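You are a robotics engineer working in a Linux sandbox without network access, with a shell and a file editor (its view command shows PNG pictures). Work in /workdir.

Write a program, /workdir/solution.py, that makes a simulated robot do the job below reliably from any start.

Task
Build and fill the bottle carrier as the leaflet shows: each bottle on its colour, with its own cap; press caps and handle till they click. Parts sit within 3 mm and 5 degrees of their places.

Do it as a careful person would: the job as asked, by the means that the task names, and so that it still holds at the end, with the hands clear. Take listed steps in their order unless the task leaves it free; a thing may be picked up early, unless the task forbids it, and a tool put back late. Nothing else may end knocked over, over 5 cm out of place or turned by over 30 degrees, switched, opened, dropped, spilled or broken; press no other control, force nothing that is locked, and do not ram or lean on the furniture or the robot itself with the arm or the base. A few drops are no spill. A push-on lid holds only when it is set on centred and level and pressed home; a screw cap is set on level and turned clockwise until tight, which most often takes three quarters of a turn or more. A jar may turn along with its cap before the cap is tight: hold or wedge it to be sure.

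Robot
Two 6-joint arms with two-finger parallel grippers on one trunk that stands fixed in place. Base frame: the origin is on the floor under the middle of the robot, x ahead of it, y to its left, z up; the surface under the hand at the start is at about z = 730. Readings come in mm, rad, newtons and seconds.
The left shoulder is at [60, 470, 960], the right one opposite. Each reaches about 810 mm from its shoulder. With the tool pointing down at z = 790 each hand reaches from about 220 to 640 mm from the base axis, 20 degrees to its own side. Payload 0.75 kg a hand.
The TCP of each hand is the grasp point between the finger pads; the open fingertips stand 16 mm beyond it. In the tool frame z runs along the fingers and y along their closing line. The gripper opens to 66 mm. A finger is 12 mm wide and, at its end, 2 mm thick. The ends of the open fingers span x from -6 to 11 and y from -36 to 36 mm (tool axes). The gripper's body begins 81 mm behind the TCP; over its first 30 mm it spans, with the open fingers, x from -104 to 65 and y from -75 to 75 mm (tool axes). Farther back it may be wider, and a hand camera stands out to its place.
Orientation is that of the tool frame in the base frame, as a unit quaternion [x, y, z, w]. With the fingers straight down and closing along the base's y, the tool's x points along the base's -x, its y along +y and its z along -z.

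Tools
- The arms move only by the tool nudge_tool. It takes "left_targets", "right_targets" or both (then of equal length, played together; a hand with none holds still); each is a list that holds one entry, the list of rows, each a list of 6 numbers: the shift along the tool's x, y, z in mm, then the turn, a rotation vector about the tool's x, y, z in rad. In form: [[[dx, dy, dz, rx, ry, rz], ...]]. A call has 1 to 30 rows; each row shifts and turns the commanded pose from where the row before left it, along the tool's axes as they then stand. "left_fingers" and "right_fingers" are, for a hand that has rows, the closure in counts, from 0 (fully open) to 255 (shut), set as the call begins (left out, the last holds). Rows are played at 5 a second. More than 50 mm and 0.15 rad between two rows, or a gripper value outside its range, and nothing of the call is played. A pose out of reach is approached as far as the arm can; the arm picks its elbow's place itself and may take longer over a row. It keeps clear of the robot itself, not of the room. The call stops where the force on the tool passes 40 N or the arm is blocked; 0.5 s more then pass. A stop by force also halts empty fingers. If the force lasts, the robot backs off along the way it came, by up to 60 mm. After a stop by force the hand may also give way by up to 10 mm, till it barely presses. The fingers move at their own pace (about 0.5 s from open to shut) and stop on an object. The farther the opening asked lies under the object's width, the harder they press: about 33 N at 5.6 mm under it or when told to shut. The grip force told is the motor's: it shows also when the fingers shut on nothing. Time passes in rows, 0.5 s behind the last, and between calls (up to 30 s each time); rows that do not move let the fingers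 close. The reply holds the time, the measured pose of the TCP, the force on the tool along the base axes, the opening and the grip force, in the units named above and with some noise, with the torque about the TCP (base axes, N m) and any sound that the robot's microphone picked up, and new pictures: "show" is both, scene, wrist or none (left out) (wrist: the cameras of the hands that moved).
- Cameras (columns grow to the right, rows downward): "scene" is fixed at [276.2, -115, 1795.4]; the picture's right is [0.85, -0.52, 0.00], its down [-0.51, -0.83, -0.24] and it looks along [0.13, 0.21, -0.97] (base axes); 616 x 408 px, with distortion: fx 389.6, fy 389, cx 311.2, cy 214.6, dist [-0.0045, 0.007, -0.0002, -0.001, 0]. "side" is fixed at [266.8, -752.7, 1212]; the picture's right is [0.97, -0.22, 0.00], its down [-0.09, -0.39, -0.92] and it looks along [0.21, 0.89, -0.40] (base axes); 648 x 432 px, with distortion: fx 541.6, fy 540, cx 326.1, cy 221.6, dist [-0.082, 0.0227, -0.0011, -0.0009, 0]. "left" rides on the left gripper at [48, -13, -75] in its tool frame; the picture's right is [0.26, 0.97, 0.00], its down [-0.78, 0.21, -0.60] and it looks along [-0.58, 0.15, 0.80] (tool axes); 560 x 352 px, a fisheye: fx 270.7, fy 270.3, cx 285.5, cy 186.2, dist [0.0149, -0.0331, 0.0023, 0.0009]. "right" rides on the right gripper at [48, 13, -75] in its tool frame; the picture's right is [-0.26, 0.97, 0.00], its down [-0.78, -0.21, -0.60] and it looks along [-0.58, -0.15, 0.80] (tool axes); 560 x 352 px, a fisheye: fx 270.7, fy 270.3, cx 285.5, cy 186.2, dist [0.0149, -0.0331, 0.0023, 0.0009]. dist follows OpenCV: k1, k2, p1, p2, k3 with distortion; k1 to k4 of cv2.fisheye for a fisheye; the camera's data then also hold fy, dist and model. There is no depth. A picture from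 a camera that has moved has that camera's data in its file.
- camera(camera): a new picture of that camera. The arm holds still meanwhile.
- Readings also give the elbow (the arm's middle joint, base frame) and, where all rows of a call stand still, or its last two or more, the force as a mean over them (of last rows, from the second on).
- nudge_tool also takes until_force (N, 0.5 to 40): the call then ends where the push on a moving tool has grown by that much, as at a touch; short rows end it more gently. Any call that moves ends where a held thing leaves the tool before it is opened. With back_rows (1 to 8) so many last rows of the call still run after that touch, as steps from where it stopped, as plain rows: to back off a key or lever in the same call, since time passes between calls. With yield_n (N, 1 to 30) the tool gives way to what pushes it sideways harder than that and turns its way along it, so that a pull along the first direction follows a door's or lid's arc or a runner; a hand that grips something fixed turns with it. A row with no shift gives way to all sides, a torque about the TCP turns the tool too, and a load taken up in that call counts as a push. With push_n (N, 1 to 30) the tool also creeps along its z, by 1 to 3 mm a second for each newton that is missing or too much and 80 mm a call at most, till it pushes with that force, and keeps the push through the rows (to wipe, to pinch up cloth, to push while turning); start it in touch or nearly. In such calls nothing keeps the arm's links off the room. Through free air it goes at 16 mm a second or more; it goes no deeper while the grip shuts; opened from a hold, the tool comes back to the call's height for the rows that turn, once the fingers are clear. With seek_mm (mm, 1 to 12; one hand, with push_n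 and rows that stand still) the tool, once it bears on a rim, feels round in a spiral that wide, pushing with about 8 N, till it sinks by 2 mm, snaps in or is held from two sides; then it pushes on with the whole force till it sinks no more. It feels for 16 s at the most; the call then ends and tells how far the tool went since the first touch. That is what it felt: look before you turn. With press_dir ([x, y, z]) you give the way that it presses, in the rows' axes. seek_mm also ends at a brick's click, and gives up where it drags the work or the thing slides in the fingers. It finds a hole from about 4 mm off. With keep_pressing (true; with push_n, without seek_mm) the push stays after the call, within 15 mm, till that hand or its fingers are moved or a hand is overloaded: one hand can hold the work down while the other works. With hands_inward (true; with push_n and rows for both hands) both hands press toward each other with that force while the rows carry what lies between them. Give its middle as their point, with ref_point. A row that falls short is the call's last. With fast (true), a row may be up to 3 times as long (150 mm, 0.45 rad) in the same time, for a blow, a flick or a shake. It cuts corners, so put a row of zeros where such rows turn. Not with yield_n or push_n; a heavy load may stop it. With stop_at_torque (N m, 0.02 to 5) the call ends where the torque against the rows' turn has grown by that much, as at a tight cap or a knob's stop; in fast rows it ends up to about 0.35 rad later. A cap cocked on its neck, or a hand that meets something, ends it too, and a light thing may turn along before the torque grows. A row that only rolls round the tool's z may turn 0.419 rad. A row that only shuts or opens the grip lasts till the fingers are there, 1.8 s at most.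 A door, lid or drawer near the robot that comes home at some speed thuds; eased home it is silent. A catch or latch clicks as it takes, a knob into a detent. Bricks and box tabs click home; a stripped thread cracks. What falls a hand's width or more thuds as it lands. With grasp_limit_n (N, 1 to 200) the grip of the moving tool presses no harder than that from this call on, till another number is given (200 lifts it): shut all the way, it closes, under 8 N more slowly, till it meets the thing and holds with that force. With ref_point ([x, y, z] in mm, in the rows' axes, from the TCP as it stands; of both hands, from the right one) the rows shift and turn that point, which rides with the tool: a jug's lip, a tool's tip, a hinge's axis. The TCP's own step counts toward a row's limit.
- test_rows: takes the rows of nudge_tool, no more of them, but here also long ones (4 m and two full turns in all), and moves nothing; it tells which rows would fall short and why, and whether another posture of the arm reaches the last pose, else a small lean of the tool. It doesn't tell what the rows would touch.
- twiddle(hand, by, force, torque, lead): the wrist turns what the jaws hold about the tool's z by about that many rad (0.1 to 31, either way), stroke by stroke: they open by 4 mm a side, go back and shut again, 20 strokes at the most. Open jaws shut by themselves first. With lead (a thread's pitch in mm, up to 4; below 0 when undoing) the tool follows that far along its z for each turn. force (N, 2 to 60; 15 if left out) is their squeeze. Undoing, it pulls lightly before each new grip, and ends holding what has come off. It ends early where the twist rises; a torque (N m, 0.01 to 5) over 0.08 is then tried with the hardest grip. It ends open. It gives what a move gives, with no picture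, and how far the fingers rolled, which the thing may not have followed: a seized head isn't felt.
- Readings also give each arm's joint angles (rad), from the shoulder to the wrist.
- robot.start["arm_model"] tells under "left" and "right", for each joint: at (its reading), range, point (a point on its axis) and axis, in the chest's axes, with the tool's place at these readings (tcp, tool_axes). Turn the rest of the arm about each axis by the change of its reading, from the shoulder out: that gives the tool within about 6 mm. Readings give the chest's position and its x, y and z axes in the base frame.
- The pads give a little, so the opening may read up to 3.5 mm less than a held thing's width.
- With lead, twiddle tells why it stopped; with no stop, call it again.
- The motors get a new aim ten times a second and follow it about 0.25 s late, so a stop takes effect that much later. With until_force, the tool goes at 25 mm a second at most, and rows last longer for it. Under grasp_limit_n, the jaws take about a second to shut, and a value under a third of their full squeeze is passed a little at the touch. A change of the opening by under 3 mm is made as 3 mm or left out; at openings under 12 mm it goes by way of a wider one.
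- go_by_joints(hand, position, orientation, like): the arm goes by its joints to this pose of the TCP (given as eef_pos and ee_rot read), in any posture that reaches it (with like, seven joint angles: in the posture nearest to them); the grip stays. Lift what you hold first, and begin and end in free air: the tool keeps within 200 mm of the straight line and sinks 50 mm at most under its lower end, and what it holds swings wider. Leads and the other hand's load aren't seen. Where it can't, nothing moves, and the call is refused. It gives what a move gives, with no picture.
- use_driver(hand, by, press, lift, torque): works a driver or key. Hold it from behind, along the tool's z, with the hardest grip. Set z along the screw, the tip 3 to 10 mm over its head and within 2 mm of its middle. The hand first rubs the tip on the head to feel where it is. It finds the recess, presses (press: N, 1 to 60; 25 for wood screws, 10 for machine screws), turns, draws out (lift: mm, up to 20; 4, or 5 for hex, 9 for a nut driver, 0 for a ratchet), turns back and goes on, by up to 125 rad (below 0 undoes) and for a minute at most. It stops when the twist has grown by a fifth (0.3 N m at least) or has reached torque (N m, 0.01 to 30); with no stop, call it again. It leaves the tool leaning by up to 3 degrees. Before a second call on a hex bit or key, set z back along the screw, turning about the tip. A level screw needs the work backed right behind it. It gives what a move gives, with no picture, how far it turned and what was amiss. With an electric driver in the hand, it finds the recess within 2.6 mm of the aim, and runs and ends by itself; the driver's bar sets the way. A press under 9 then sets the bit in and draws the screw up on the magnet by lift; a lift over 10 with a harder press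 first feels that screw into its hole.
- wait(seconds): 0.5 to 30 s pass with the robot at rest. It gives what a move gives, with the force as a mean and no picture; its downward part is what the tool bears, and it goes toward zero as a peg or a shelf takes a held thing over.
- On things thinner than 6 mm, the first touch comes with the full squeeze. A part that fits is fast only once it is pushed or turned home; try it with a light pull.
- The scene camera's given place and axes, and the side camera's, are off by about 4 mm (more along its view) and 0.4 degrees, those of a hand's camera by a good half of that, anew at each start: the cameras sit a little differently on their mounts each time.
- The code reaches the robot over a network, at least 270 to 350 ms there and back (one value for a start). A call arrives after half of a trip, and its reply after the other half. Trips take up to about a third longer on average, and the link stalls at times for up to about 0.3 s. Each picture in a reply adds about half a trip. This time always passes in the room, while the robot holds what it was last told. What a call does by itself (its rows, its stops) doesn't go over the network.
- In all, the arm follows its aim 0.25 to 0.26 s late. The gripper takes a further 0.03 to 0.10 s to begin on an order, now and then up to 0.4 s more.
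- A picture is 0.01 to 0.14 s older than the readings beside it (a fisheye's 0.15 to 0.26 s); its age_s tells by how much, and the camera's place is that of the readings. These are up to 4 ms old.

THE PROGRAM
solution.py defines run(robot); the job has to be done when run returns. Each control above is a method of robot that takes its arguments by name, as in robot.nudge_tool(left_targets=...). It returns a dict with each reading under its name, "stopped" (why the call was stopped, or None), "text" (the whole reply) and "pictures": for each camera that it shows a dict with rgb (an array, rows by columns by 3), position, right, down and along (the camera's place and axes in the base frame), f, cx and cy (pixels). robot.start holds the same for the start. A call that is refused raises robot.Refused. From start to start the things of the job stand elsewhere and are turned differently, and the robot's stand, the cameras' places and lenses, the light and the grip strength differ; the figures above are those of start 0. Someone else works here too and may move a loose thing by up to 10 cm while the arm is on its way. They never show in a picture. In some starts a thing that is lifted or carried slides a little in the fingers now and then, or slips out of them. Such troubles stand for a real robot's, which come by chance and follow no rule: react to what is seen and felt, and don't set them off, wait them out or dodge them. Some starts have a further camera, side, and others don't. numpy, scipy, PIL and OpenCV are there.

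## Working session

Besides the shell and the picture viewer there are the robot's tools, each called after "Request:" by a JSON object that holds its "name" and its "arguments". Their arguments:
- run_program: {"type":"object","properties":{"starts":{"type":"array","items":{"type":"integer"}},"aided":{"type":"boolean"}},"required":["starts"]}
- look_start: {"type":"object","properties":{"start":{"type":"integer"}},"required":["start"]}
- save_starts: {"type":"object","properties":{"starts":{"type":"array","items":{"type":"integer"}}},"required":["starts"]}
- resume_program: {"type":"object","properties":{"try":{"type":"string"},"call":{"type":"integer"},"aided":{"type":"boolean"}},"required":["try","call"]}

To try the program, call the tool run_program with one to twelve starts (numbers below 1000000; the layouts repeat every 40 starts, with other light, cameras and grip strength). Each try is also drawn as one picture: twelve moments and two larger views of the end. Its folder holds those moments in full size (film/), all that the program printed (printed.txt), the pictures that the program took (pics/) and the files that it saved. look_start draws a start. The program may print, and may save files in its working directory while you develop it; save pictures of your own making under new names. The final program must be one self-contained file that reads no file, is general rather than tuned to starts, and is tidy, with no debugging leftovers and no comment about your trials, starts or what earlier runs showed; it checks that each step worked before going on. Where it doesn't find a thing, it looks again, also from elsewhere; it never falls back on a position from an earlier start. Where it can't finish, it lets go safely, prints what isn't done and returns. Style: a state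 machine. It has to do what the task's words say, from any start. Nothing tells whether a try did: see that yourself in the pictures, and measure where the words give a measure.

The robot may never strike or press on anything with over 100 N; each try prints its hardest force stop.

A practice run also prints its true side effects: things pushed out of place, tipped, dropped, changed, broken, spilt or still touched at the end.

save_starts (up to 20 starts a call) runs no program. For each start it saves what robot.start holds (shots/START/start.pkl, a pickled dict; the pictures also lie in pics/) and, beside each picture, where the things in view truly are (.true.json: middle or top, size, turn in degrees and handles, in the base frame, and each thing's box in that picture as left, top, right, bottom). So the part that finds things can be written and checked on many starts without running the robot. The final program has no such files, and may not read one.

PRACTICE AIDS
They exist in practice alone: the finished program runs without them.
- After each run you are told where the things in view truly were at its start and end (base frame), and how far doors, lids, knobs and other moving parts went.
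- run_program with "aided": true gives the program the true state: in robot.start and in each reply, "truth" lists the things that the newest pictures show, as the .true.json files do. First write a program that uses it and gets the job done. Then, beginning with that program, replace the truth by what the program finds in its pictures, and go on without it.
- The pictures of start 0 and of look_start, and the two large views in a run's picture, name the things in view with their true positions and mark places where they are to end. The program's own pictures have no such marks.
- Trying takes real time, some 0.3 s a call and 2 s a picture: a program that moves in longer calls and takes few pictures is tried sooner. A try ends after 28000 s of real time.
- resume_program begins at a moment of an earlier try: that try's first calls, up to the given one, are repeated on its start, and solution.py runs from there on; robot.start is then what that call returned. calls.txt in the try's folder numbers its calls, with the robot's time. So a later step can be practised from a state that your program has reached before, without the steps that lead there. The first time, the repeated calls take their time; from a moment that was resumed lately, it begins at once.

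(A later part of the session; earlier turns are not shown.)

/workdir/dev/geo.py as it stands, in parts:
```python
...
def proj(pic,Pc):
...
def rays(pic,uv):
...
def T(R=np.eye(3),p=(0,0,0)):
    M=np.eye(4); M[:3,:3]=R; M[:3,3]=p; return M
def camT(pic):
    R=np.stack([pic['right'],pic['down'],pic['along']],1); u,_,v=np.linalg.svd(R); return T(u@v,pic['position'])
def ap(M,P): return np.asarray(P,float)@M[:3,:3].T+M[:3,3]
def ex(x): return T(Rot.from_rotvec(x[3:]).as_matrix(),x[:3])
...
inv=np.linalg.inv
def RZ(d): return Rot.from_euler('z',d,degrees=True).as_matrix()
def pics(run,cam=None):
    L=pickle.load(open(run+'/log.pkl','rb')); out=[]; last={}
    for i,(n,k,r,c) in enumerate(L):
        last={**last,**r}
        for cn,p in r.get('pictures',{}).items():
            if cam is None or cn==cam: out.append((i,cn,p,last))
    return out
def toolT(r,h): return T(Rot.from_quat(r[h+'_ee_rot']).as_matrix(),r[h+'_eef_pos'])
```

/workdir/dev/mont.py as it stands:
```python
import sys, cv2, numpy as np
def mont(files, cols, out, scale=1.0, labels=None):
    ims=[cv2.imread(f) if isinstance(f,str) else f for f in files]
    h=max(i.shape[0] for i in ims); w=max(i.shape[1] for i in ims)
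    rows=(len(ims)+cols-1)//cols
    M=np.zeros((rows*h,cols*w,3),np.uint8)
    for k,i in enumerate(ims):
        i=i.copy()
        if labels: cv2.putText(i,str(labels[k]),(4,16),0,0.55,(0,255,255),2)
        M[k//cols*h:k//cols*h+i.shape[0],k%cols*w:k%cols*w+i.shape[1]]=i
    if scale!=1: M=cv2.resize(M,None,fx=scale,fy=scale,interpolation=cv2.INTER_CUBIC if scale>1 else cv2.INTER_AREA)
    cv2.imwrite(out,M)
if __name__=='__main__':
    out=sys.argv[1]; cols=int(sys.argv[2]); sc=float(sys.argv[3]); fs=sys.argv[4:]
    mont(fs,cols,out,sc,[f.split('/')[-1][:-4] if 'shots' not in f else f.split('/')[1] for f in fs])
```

View /workdir/view/a.png

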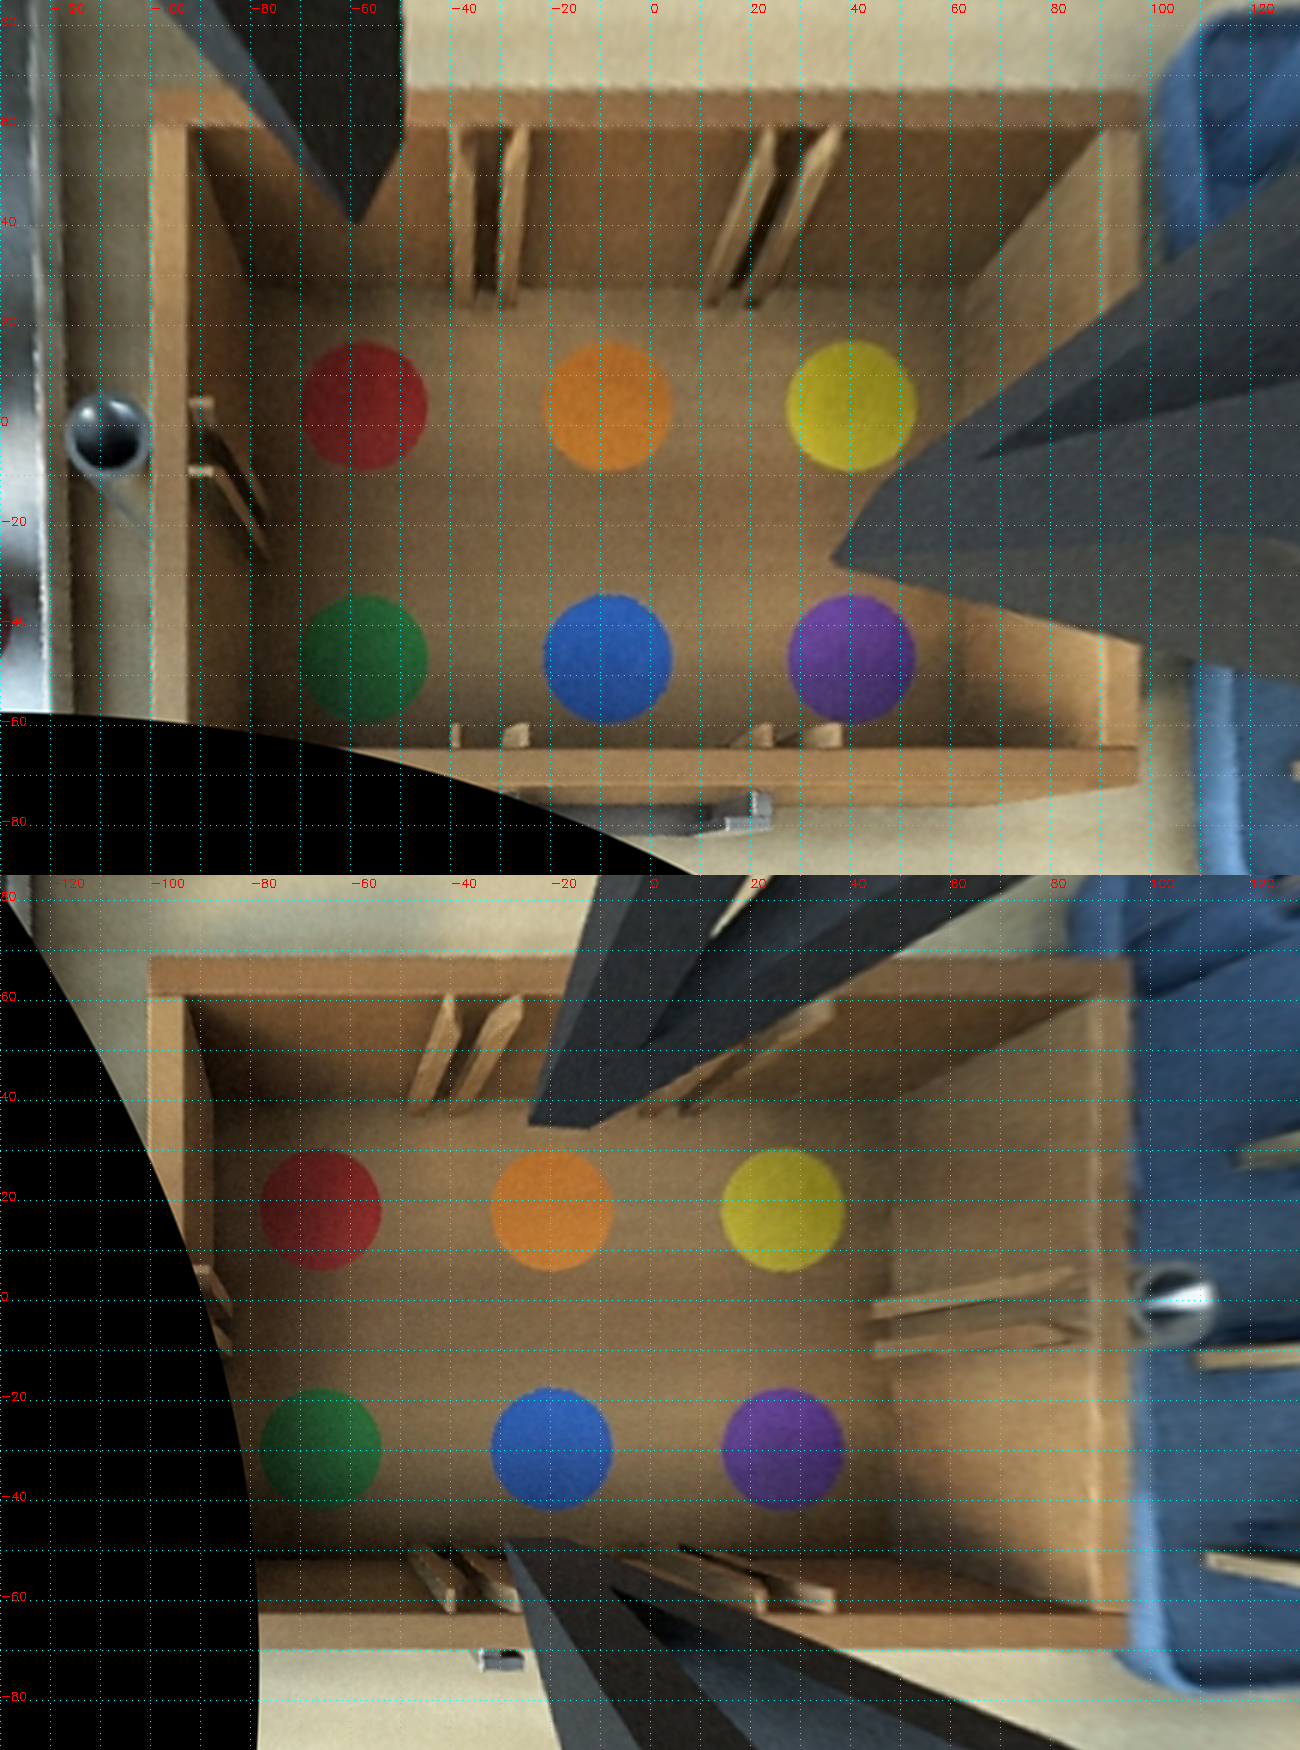

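```bash
cd /workdir; cat >> dev/geo.py <<'E'
def seg(a,b,step=4.,trim=1.5):
    a=np.array(a,float);b=np.array(b,float);L=np.linalg.norm(b-a);d=(b-a)/L
    n=max(1,int(round((L-2*trim)/step))) if step>0 else -int(step); t=trim+(np.arange(n)+.5)*(L-2*trim)/n
    return a+t[:,None]*d,np.tile(d,(n,1))
def circ(c,r,n=24,a0=0,a1=360):
    t=np.radians(a0+(np.arange(n)+.5)*(a1-a0)/n); z=0*t
    return np.array(c,float)+r*np.stack([np.cos(t),np.sin(t),z],1),np.stack([-np.sin(t),np.cos(t),z],1)
def hit_boxes(o,P,boxes,eps=.3):
    d=P-o; d=np.where(abs(d)<1e-9,1e-9,d); hid=np.zeros(len(P),bool)
    for lo,hi in boxes:
        t0=(np.array(lo)+eps-o)/d; t1=(np.array(hi)-eps-o)/d
        a=np.minimum(t0,t1).max(1); b=np.maximum(t0,t1).min(1); hid|=(a<b)&(a<1)&(b>0)
    return hid
def prep(p):
    if 'f32' not in p: p['f32']=cv2.GaussianBlur(p['rgb'].astype(np.float32),(0,0),.6)
    return p['f32']
def search(p,uv,tn,rng,half=2):
    im=prep(p); n=np.stack([-tn[:,1],tn[:,0]],1); t=np.arange(-rng-1,rng+1.01,.5); w=np.arange(-half,half+1)
    xy=(uv[:,None,None]+t[None,:,None,None]*n[:,None,None]+w[None,None,:,None]*tn[:,None,None]).astype(np.float32)
    S=cv2.remap(im,xy[...,0].reshape(len(uv),-1),xy[...,1].reshape(len(uv),-1),cv2.INTER_CUBIC).reshape(len(uv),len(t),len(w),3).mean(2)
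    g=np.linalg.norm(S[:,2:]-S[:,:-2],axis=2); t=t[1:-1]
    pk=(g[:,1:-1]>=g[:,:-2])&(g[:,1:-1]>g[:,2:]); sc=np.where(pk,g[:,1:-1]*np.exp(-.5*(t[1:-1]/rng*1.3)**2),0); j=sc.argmax(1)+1; k=np.arange(len(uv))
    a,b,c=g[k,j-1],g[k,j],g[k,j+1]; off=t[j]+.25*(a-c)/(a-2*b+c-1e-9)
    return uv+off[:,None]*n,n,np.where(sc.max(1)>0,b,0)
FM={}
def fingermask(p,h):
    if h not in FM:
        import glob
        A=np.stack([cv2.imread(f).astype(float).max(2) for f in glob.glob(f'/workdir/shots/*/pics/000_{h}.png')])
        m=(np.percentile(A,80,axis=0)<115).astype(np.uint8); m=cv2.morphologyEx(m,cv2.MORPH_CLOSE,np.ones((5,5))); FM[h]=cv2.dilate(m,np.ones((13,13)))>0
    return FM[h]
def usable(p,uv,h):
    H,W=p['rgb'].shape[:2]; ok=(uv[:,0]>4)&(uv[:,0]<W-5)&(uv[:,1]>4)&(uv[:,1]<H-5)
    if h in('left','right'):
        q=np.clip(np.round(uv).astype(int),0,[W-1,H-1]); ok&=~fingermask(p,h)[q[:,1],q[:,0]]
    return ok
def shapefit(views,model,par,free,ranges=(6,4,2.5,1.5),fixpose=False,verbose=True):
    """views: [pic,hand,M(object<-camera)]; model(par,eye)->(dict name->(P,D)),boxes"""
    par=dict(par)
    for rng in ranges:
        obs=[]
        for p,h,M in views:
            E,B=model(par,M[:3,3]); P=np.vstack([e[0] for e in E.values()]); D=np.vstack([e[1] for e in E.values()]); Mi=inv(M)
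            uv=proj(p,ap(Mi,P)); tn=proj(p,ap(Mi,P+.1*D))-uv; tn/=np.linalg.norm(tn,axis=1,keepdims=True)+1e-12
            ok=usable(p,uv,h)&~hit_boxes(M[:3,3],P,B); idx=np.where(ok)[0]
            q,n,g=search(p,uv[idx],tn[idx],rng); k=g>3; obs.append((idx[k],q[k],n[k],np.minimum(g[k]/12,1)))
        def res(x):
            pr={**par,**dict(zip(free,x))}; out=[]
            for j,((p,h,M),(idx,q,n,w)) in enumerate(zip(views,obs)):
                M2=M if fixpose else M@ex(x[len(free)+6*j:len(free)+6*j+6]*[1,1,1,.01,.01,.01])
                P=np.vstack([e[0] for e in model(pr,M2[:3,3])[0].values()])[idx]
                out.append(((proj(p,ap(inv(M2),P))-q)*n).sum(1)*w)
            return np.r_[np.concatenate(out),(x[:len(free)]-x0[:len(free)])*.05,x[len(free):]*.02]
        x0=np.r_[[par[k] for k in free],np.zeros(0 if fixpose else 6*len(views))]
        s=least_squares(res,x0,loss='cauchy',f_scale=rng/5,max_nfev=12,diff_step=None)
        par.update(zip(free,s.x))
        if not fixpose:
            for j,v in enumerate(views): v[2]=v[2]@ex(s.x[len(free)+6*j:len(free)+6*j+6]*[1,1,1,.01,.01,.01])
    if verbose:
        sd=np.sqrt(np.diag(np.linalg.pinv(s.jac.T@s.jac)))*.3
        print('med',np.median(abs(s.fun)).round(3),{k:f'{par[k]:.2f}±{sd[i]:.2f}' for i,k in enumerate(free)})
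    return par
def overlay(p,h,M,model,par,sc=3,crop=None,hide=True):
    E,B=model(par,M[:3,3]); P=np.vstack([e[0] for e in E.values()]); uv=proj(p,ap(inv(M),P))
    ok=(usable(p,uv,h)&~hit_boxes(M[:3,3],P,B)) if hide else np.ones(len(P),bool)
    im=cv2.resize(p['rgb'][...,::-1],None,fx=sc,fy=sc,interpolation=cv2.INTER_CUBIC)
    for u in (uv[ok]+.5)*sc-.5: cv2.circle(im,tuple(np.round(u*16).astype(int)),14,(255,255,0),-1,cv2.LINE_AA,4)
    if crop is not None: im=im[crop[1]*sc:crop[3]*sc,crop[0]*sc:crop[2]*sc]
    return im
E
cat > dev/m2.py <<'E'
import sys; sys.path.insert(0,'dev')
from geo import *
from mont import mont
P={i:(p,r) for i,c,p,r in pics('runs/004_start0','left')}
poses=pickle.load(open('dev/poses1.pkl','rb'))
W=T(RZ(-91),[532.5,112,730])
def model(q,eye):
    E={}; a,b,t,zf=q['a'],q['b'],q['t'],q['zf']; H=q['H']
    for i in(-1,0,1):
        for j in(-1,1): E['dot',i,j]=circ([i*q['sx'],j*q['sy'],zf],q['r'],24)
    for s in(-1,1):
        E['li',s]=seg([-a,s*b,H],[a,s*b,H],-36); E['lo',s]=seg([-a-t,s*(b+t),H],[a+t,s*(b+t),H],-36)
        E['si',s]=seg([s*a,-b,H],[s*a,b,H],-24); E['so',s]=seg([s*(a+t),-b-t,H],[s*(a+t),b+t,H],-24)
        E['lb',s]=seg([-a-t,s*(b+t),0],[a+t,s*(b+t),0],-36); E['sb',s]=seg([s*(a+t),-b-t,0],[s*(a+t),b+t,0],-24)
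        E['lf',s]=seg([-a,s*b,zf],[a,s*b,zf],-36); E['sf',s]=seg([s*a,-b,zf],[s*a,b,zf],-24)
        for u in(-1,1): E['v',s,u]=seg([s*(a+t),u*(b+t),0],[s*(a+t),u*(b+t),H],-10)
        E['sock',s]=circ([s*q['xs'],0,q['zs']],q['rs'],20)
    B=[([-a-t,b,0],[a+t,b+t,H]),([-a-t,-b-t,0],[a+t,-b,H]),([a,-b-t,0],[a+t,b+t,H]),([-a-t,-b-t,0],[-a,b+t,H]),([-a-t,-b-t,0],[a+t,b+t,zf])]
    return E,B
par=dict(a=94,b=64,t=7,zf=6,H=50,sx=64,sy=33,r=17,xs=111,zs=46,rs=8.5)
D=W@poses[11]@inv(camT(P[11][0])); tc=toolT(P[11][1],'left'); Rerr=D[:3,:3]
def guess(i):
    p,r=P[i]; tl=toolT(r,'left'); tt=tl.copy(); tt[:3,:3]=Rerr@tl[:3,:3]; tt[:3,3]+=[.5,2,-2]; return inv(W)@tt@inv(tl)@camT(p)
ids=[9,10,11,12,13,14,15]
V=[[P[i][0],'left',T(p=[0,0,2])@poses[i] if i in poses else T(p=[0,0,2])@guess(i)] for i in ids]
par=shapefit(V,model,par,[],(8,6,4))
par=shapefit(V,model,par,['b','t','zf','H','sx','sy','r','xs','zs','rs'],(4,3,2,1.5,1.5))
mont([overlay(*V[k],model,par,2) for k in (1,2,3,6)],2,'view/a.png',.85)
pickle.dump((ids,[v[2] for v in V],par),open('dev/poses2.pkl','wb'))
for i,v in zip(ids,V):
    Mt=W@v[2]; tool=toolT(P[i][1],'left'); tt=Mt@inv(camT(P[i][0]))@tool
    print(i,tt[:3,3]-tool[:3,3],np.degrees(Rot.from_matrix(tt[:3,:3]@tool[:3,:3].T).as_rotvec()),np.degrees(P[i][1]['left_joint angles']))
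E
python3 dev/m2.py
```

```text
med 0.394 {}
med 0.15 {'b': '63.75±0.03', 't': '7.53±0.02', 'zf': '7.28±0.13', 'H': '49.49±0.13', 'sx': '63.98±0.03', 'sy': '33.09±0.02', 'r': '16.80±0.01', 'xs': '110.06±0.10', 'zs': '49.77±0.18', 'rs': '8.92±0.05'}
9 [0.72 1.23 0.8 ] [ 3.59 -0.82 -3.4 ] [36.1  35.29  0.   66.98 -1.32 68.81  6.59]
10 [0.21 1.57 0.89] [ 3.46 -0.86 -3.68] [38.22 39.42  0.   68.7  -1.89 61.88  8.88]
11 [0.79 2.22 1.81] [ 3.05 -0.74 -3.82] [41.02 46.52  0.   61.42 -0.4  72.08 40.91]
12 [ 0.41 -1.54 -2.99] [ 3.45 -2.81 -3.81] [ 49.79  38.22   0.    88.69 -22.8   43.77  64.8 ]
13 [1.72 2.11 0.86] [ 3.13 -0.6  -3.26] [ 35.7   50.59   0.    48.01  -0.29  81.42 -54.32]
14 [1.43 1.93 1.85] [ 3.28 -0.55 -3.47] [ 35.7   53.11   0.    50.31  -0.29  76.2  -54.32]
15 [-2.12  2.2  -4.03] [ 3.07 -1.51 -4.33] [ 33.8   52.71   0.    58.33  23.72  58.61 -66.92]
```

View /workdir/view/a.png

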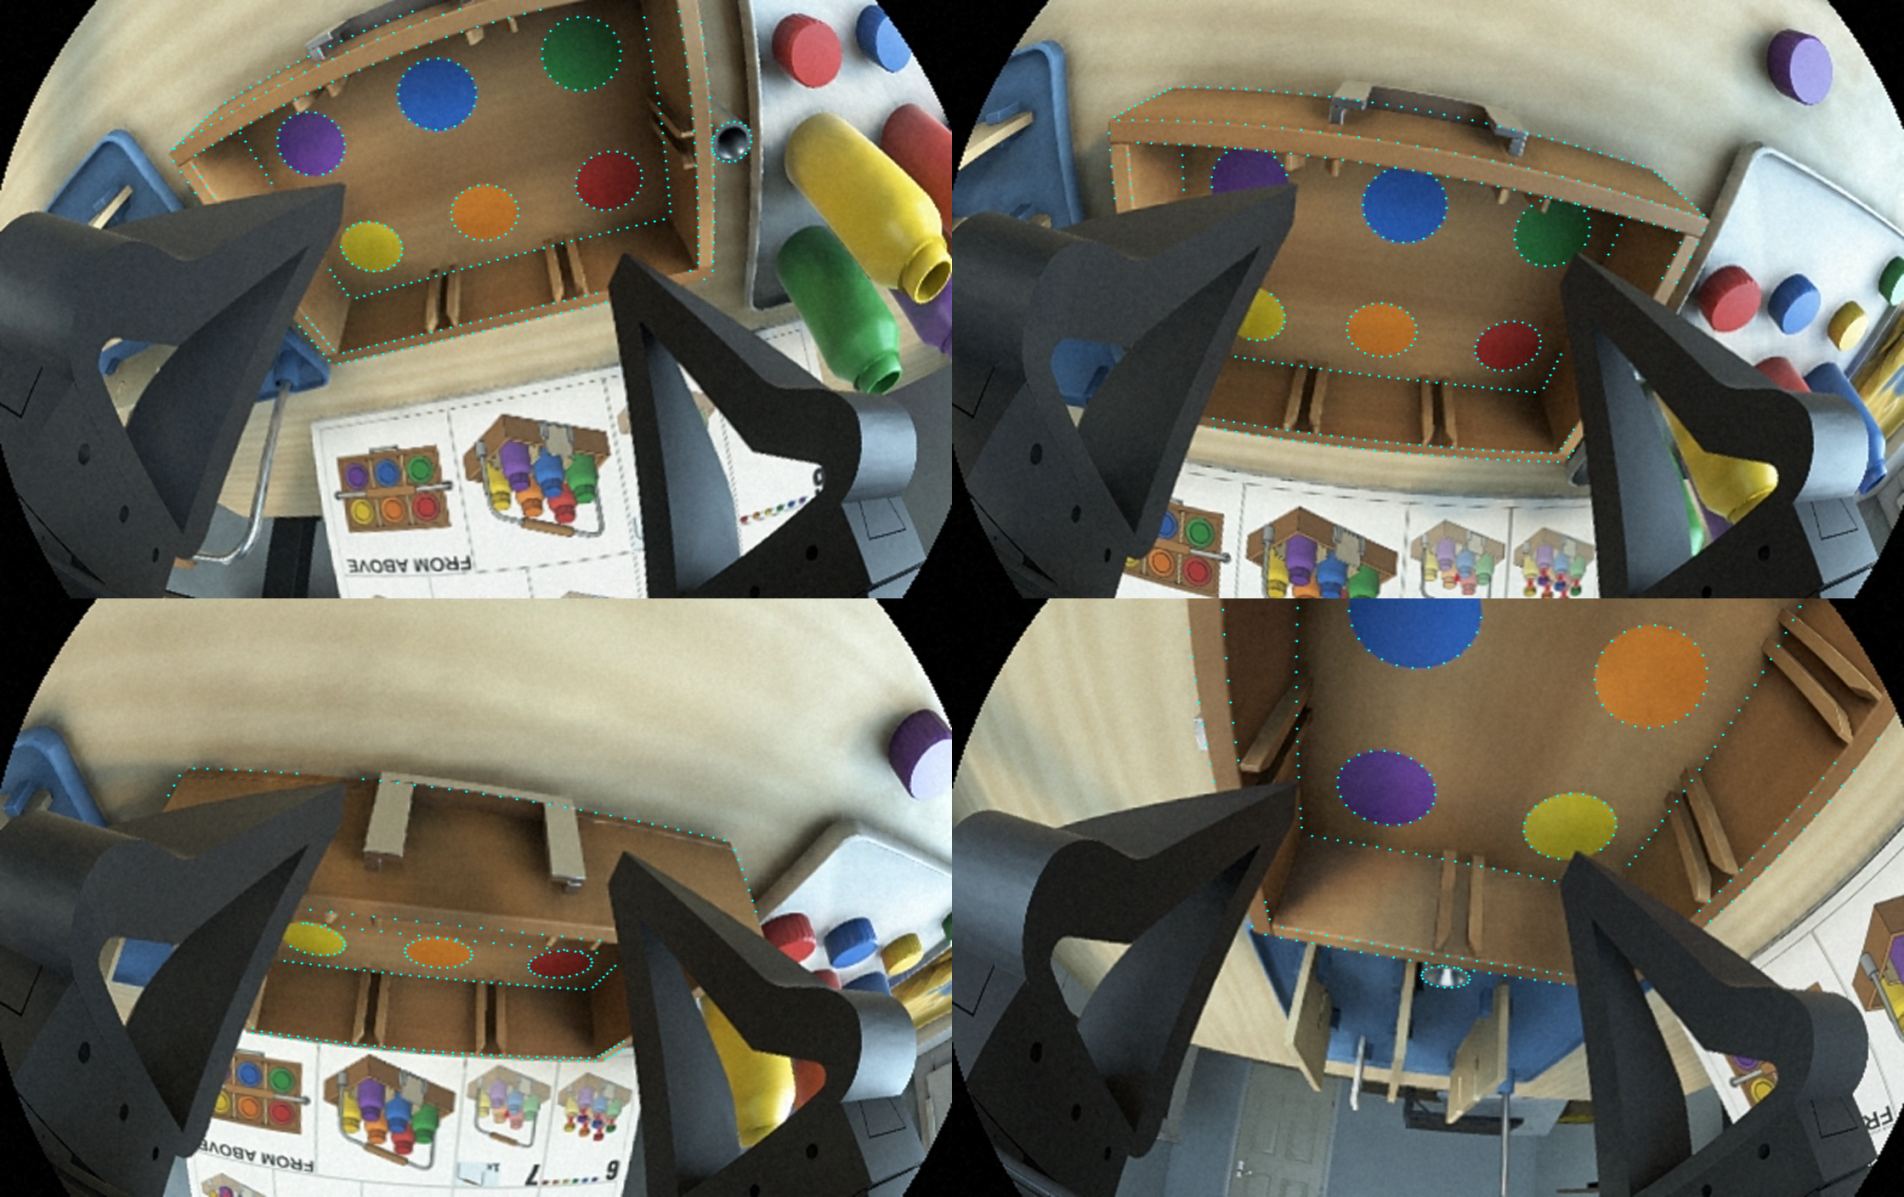

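```bash
cd /workdir; cat >> dev/geo.py <<'E'
def rect(p,M,o,a,b,ra,rb,sc=5,grid=10,gain=1.):
    A,B=np.meshgrid(np.arange(ra[0],ra[1],1/sc),np.arange(rb[1],rb[0],-1/sc))
    uv=proj(p,ap(inv(M),np.array(o)+A[...,None]*np.array(a)+B[...,None]*np.array(b))).astype(np.float32)
    im=cv2.convertScaleAbs(cv2.remap(p['rgb'],uv[...,0],uv[...,1],cv2.INTER_CUBIC)[...,::-1].copy(),alpha=gain)
    for v in range(-400,401,grid):
        x=int(round((v-ra[0])*sc)); y=int(round((rb[1]-v)*sc))
        if 0<=x: im[::6,x:x+1]=(255,255,0)
        if 0<=y: im[y:y+1,::6]=(255,255,0)
        if v%(2*grid)==0: cv2.putText(im,str(v),(x,12),0,.4,(0,0,255)); cv2.putText(im,str(v),(0,y),0,.4,(0,0,255))
    return im
E
python3 - <<'E'
import sys; sys.path.insert(0,'dev')
from geo import *
from mont import mont
P={i:(p,r) for i,c,p,r in pics('runs/004_start0','left')}
ids,Ms,par=pickle.load(open('dev/poses2.pkl','rb')); M=dict(zip(ids,Ms))
X,Y,Z=np.eye(3)
ims=[rect(P[15][0],M[15],[89,0,0],Y,Z,(-20,20),(0,60),10,5,1.4),
rect(P[12][0],M[12],[0,59,0],X,Z,(-52,-12),(0,60),10,5,1.6),
rect(P[12][0],M[12],[0,-80.5,0],X,Z,(-35,5),(-5,55),10,5,1.4),
rect(P[12][0],M[12],[0,-80.5,0],X,Z,(-5,35),(-5,55),10,5,1.4),
rect(P[11][0],M[11],[0,0,50],X,Y,(-45,-5),(-100,-40),10,5,1.4),
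rect(P[11][0],M[11],[0,0,50],X,Y,(5,45),(-100,-40),10,5,1.4),
rect(P[10][0],M[10],[0,0,50],X,Y,(-122,-82),(-30,30),10,5,1.4),
rect(P[10][0],M[10],[0,0,40],X,Y,(5,45),(-100,-40),10,5,1.4),
]
mont(ims,4,'view/a.png')
print(M[11][:3,3],M[10][:3,3],M[12][:3,3],M[15][:3,3])
E
```

```text
[  11.7  -109.09  176.75] [-36.37 -89.67 201.1 ] [  15.44 -173.77  107.98] [-42.13 -24.5  124.  ]
```

View /workdir/view/a.png

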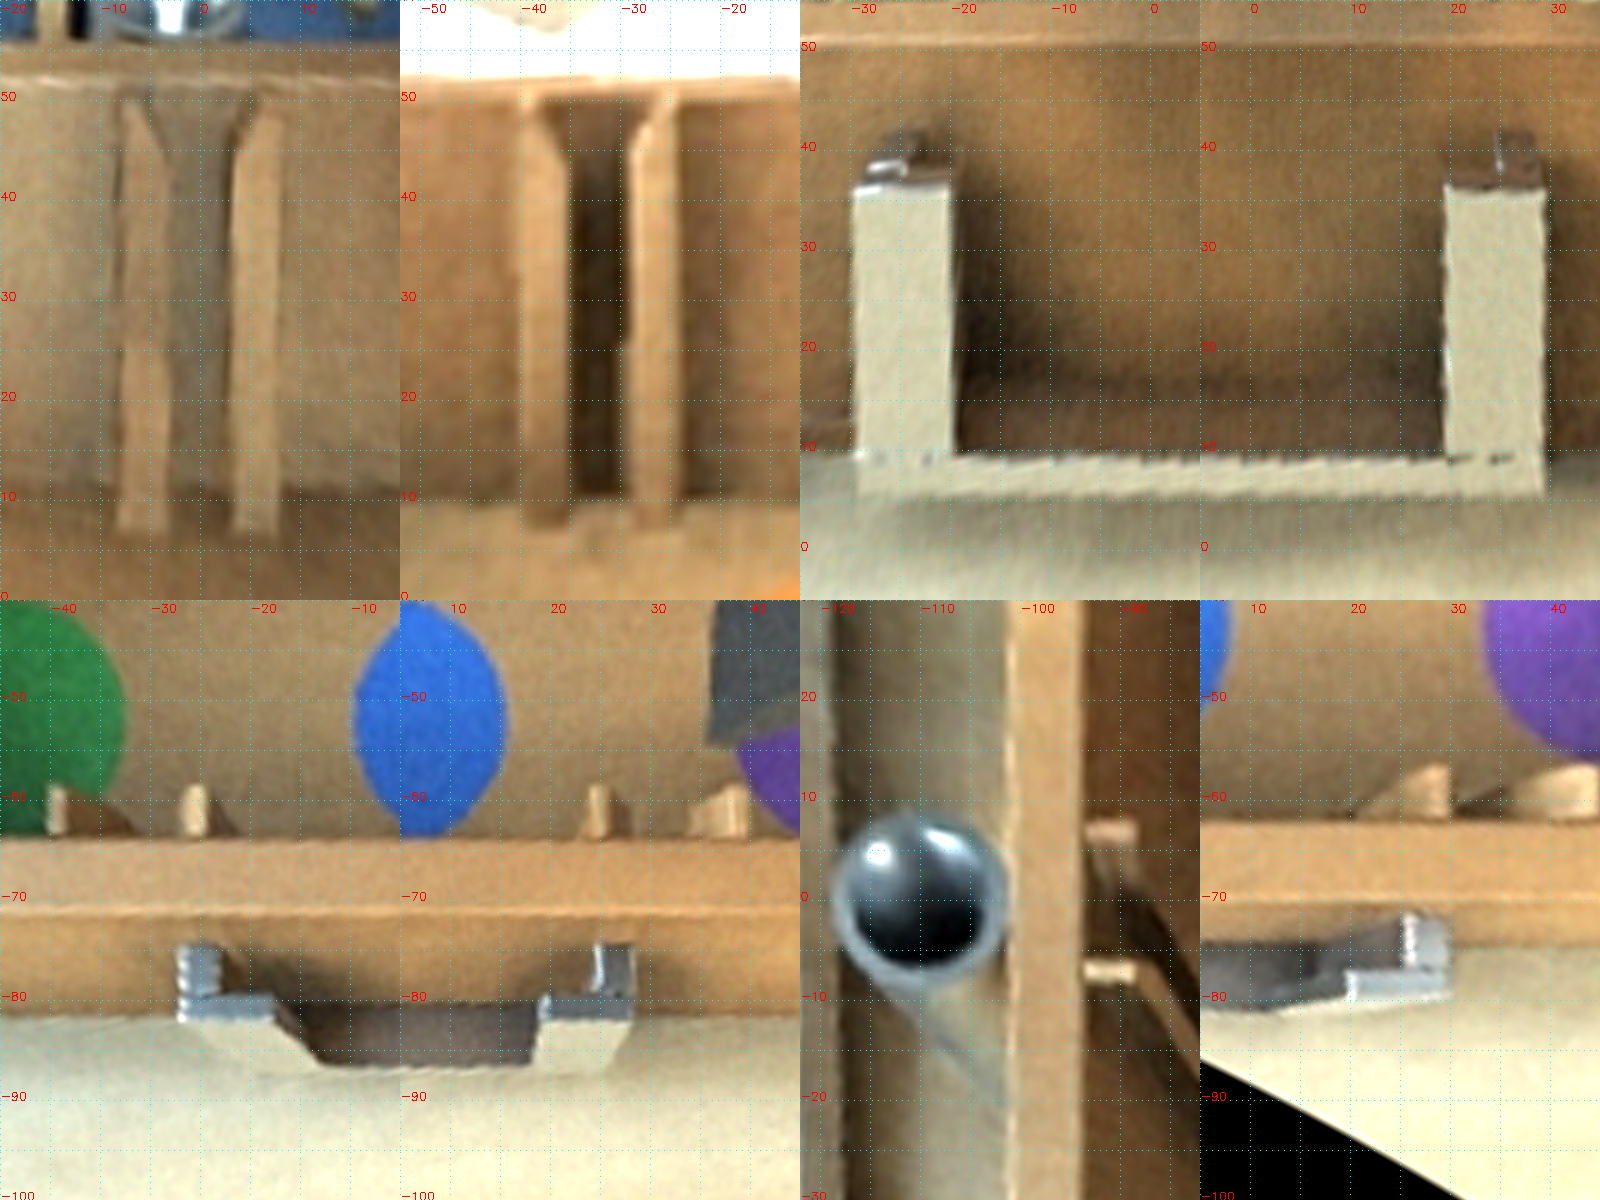

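```bash
cd /workdir; cat >> dev/geo.py <<'E'
def truth(s):
    import glob
    Tt={}
    for f in glob.glob(f'/workdir/shots/{s}/pics/*.true.json'):
        for t in json.load(open(f))['things']: Tt[(t['name'],tuple(t['centre']))]=t
    return list(Tt.values())
def boxedges(E,name,lo,hi,step=5):
    lo=np.array(lo,float);hi=np.array(hi,float)
    for ax in range(3):
        for i in (0,1):
            for j in (0,1):
                a=lo.copy(); o=[k for k in range(3) if k!=ax]; a[o[0]]=(lo,hi)[i][o[0]]; a[o[1]]=(lo,hi)[j][o[1]]; b=a.copy(); b[ax]=hi[ax]
                L=hi[ax]-lo[ax]
                E[name,ax,i,j]=seg(a,b,-max(1,int(round(L/20))*4),min(1.5,L/4))
def tube(P,D,r,eye):
    n=np.cross(D,P-eye); n/=np.linalg.norm(n,axis=1,keepdims=True); e=np.cross(n,D); e*=np.sign((e*(eye-P)).sum(1))[:,None]
    d=(e*(eye-P)).sum(1)[:,None]; c=r/d; s=np.sqrt(np.maximum(1-c*c,0))
    return np.vstack([P+r*(s*n+c*e),P+r*(-s*n+c*e)]),np.vstack([D,D])
E
cat > dev/m3.py <<'E'
import sys; sys.path.insert(0,'dev')
from geo import *
from mont import mont
rel=[]
for s in range(40):
    t=truth(s); L=[x for x in t if 'long' in x['name']][0]; M=inv(T(RZ(L['yaw']),L['centre']))
    o=sorted([ap(M,x['centre'])[:2].tolist() for x in t if 'short' in x['name']],key=lambda v:-v[1])+[ap(M,x['centre'])[:2].tolist() for x in t if 'plate' in x['name']]
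    rel.append(np.ravel(o))
print(np.mean(rel,0),np.std(rel,0))
A={(i,c):(p,r) for i,c,p,r in pics('runs/004_start0')}
W=T(RZ(-88),[578,-170,730])
def model(q,eye):
    E={};B=[]
    for n,(x,y,L,t,h) in dict(l=(0,0,186,5,60),s1=(q['x1'],q['y1'],126,5,60),s2=(q['x2'],q['y2'],126,5,60),p=(q['x3'],q['y3'],50,4,58)).items():
        lo,hi=[x-L/2,y-t/2,6],[x+L/2,y+t/2,6+h]; boxedges(E,n,lo,hi); B.append((lo,hi))
    if 'hy' in q:
        hx,hy,hw,hz,br=q['hx'],q['hy'],q['hw'],q['hz'],q['br']
        for s in(-1,1):
            E['leg',s]=tube(*seg([hx+s*hw,hy,40],[hx+s*hw,hy,hz-br],-20),q['rr'],eye)
            E['bar',s]=tube(*seg([hx+s*(hw-br),hy,hz],[hx+s*q['gl'],hy,hz],-8),q['rr'],eye)
            t=np.radians(np.arange(7.5,90,15)); E['bend',s]=tube(np.stack([hx+s*(hw-br+br*np.cos(t)),hy+0*t,hz-br+br*np.sin(t)],1),np.stack([-s*np.sin(t),0*t,np.cos(t)],1),q['rr'],eye)
            E['st',s]=circ([hx+s*hw,hy,q['sz']],q['sr'],12)
        E['grip']=tube(*seg([hx-q['gl']+4,hy,hz],[hx+q['gl']-4,hy,hz],-16),q['gr'],eye)
    return E,B
par=dict(x1=-45,y1=-55,x2=-45,y2=-110,x3=78,y3=-85)
if __name__=='__main__':
    V=[[A[k][0],k[1],inv(W)@camT(A[k][0])] for k in [(30,'right'),(31,'right'),(32,'right'),(34,'right'),(35,'right'),(0,'side')]]
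    mont([overlay(*v,model,par,1,hide=False) for v in V],3,'view/a.png',1)
E
python3 dev/m3.py
```

```text
[ -44.94  -55.05  -45.   -110.04   77.97  -85.12] [0.51 0.4  0.65 0.44 0.6  0.46]
```

View /workdir/view/a.png

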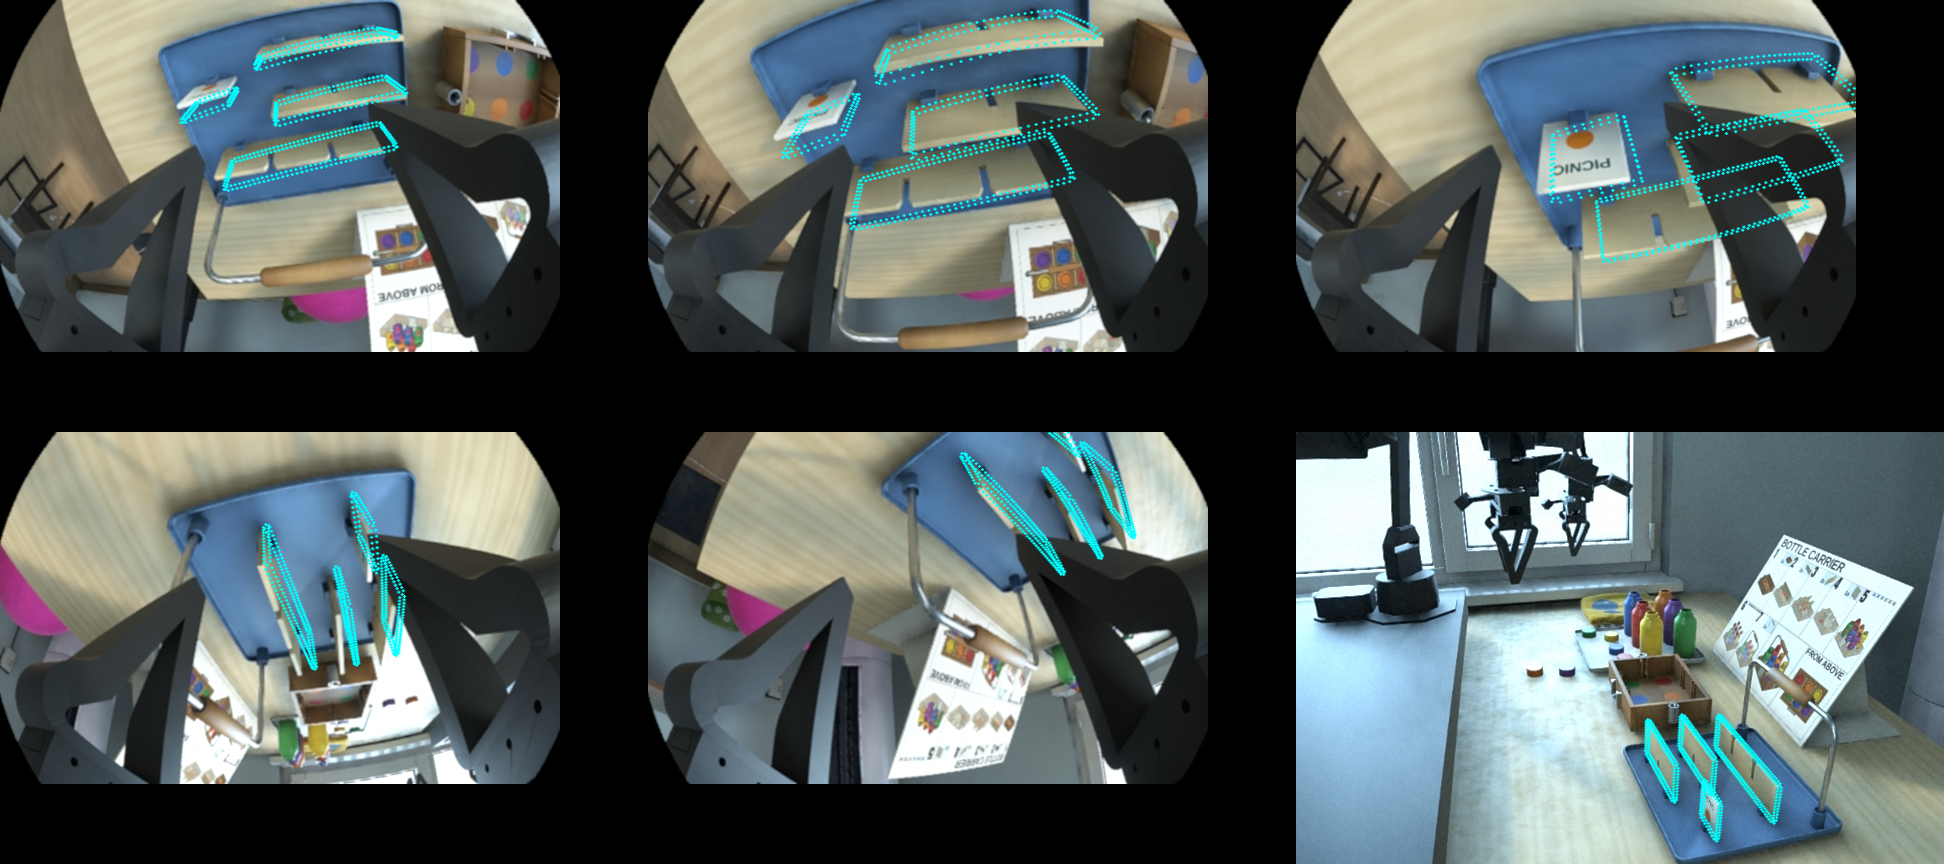

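```bash
cd /workdir; cat >> dev/geo.py <<'E'
def tensor(p,sig):
    im=prep(p); gx=cv2.Sobel(im,-1,1,0)/8; gy=cv2.Sobel(im,-1,0,1)/8
    a,b,c=(gx*gx).sum(2),(gx*gy).sum(2),(gy*gy).sum(2); m=a+c; k=1/(m+30)
    return cv2.GaussianBlur(np.stack([(a-c)*k,2*b*k],2),(0,0),sig)
def coarse(views,model,par,pivots,span=6,step=1.,sig=3):
    G=np.arange(-span,span+.01,step); rv=np.radians(np.stack(np.meshgrid(G,G,G),-1).reshape(-1,3)); Rs=Rot.from_rotvec(rv).as_matrix(); S=0
    for (p,h,M),c in zip(views,pivots):
        E,B=model(par,M[:3,3]); P=np.vstack([e[0] for e in E.values()]); D=np.vstack([e[1] for e in E.values()]); Mi=inv(M)
        uv=proj(p,ap(Mi,P)); tn=proj(p,ap(Mi,P+.1*D))-uv; tn/=np.linalg.norm(tn,axis=1,keepdims=True)+1e-12
        ok=np.where(usable(p,uv,h)&~hit_boxes(M[:3,3],P,B))[0][::2]; P=P[ok]; tn=tn[ok]; o=np.stack([tn[:,1]**2-tn[:,0]**2,-2*tn[:,0]*tn[:,1]],1)
        U=proj(p,ap(Mi,np.einsum('kji,nj->kni',Rs,P-c)+c)).astype(np.float32)
        S=S+(cv2.remap(tensor(p,sig),U[...,0],U[...,1],cv2.INTER_LINEAR)*o).sum((1,2))
    k=S.argmax()
    for v,c in zip(views,pivots): v[2]=T(p=c)@T(Rs[k])@T(p=-c)@v[2]
    return np.degrees(rv[k])
E
cat > dev/m4.py <<'E'
import sys; sys.path.insert(0,'dev')
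from m3 import *
K=[(30,'right'),(31,'right'),(32,'right'),(34,'right'),(35,'right')]
V=[[A[k][0],k[1],inv(W)@camT(A[k][0])] for k in K]
print(coarse(V,model,par,[ap(inv(W),A[k][1]['right_eef_pos']) for k in K]))
for v,k in zip(V,K): print(coarse([v],model,par,[ap(inv(W),A[k][1]['right_eef_pos'])],2,.5,1.5))
shapefit(V,model,par,[],(5,4,3,2,1.5))
def tri(obs):
    Aa=0;b=0
    for j,uv in obs:
        d=V[j][2][:3,:3]@rays(V[j][0],np.array(uv,float)); Q=np.eye(3)-np.outer(d,d); Aa=Aa+Q; b=b+Q@V[j][2][:3,3]
    return np.linalg.solve(Aa,b)
print(tri([(0,(262,276)),(1,(252,338)),(4,(298,201))]),tri([(0,(372,265)),(1,(381,328))]),tri([(0,(222,200)),(3,(195,92)),(4,(263,56))]))
par.update(hx=0,hy=55,hw=110.5,hz=175,br=22,rr=4,gl=45,gr=9,sz=32,sr=9)
c=tri([(0,(262,276)),(1,(252,338)),(4,(298,201))]); par['hy']=c[1]; par['hz']=c[2]
par=shapefit(V,model,par,['hx','hy','hz','br','rr','gr','sz','sr','hw'],(8,6,4,3,2,1.5))
mont([overlay(*v,model,par,2) for v in [V[0],V[1],V[3],V[4]]],2,'view/a.png',.85)
for k,v in zip(K,V):
    Mt=W@v[2]; tool=toolT(A[k][1],'right'); tt=Mt@inv(camT(A[k][0]))@tool
    print(k,tt[:3,3]-tool[:3,3],np.degrees(Rot.from_matrix(tt[:3,:3]@tool[:3,:3].T).as_rotvec()),np.degrees(A[k][1]['right_joint angles']))
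pickle.dump((K,[v[2] for v in V],par),open('dev/poses4.pkl','wb'))
E
python3 dev/m4.py
```

```text
[ -44.94  -55.05  -45.   -110.04   77.97  -85.12] [0.51 0.4  0.65 0.44 0.6  0.46]
[2. 0. 5.]
[ 0. -1.  0.]
[ 1.  -0.5  0. ]
[0.  0.  0.5]
[-1. -1.  0.]
[-1.  -1.  -1.5]
med 0.199 {}
[ 55.04  75.51 147.42] [-51.86  60.14 155.67] [115.26  55.35  25.8 ]
med 0.244 {'hx': '-3.99±0.19', 'hy': '62.87±0.11', 'hz': '153.21±0.09', 'br': '33.54±0.41', 'rr': '-0.00±0.03', 'gr': '8.33±0.08', 'sz': '31.21±0.27', 'sr': '8.05±0.14', 'hw': '114.02±0.19'}
(30, 'right') [ 2.9   0.4  -0.32] [-1.   -1.07  4.83] [35.52 33.92  0.   61.08  0.52 85.08 35.12]
(31, 'right') [2.75 2.59 1.64] [-1.77 -0.88  4.97] [37.99 33.92  0.   78.61 -6.3  60.79 40.79]
(32, 'right') [3.44 2.12 1.56] [-1.56 -0.58  5.91] [ 33.    24.18   0.   105.83 -11.97  39.08  41.48]
(34, 'right') [-1.74  3.65 -0.81] [-1.63 -1.38  4.85] [ 10.08  34.21   0.    72.19  16.21  71.68 -84.68]
(35, 'right') [-0.76  4.74 -1.13] [-2.47 -1.94  4.73] [  7.62  33.     0.    69.61  22.29  65.78 -59.42]
```

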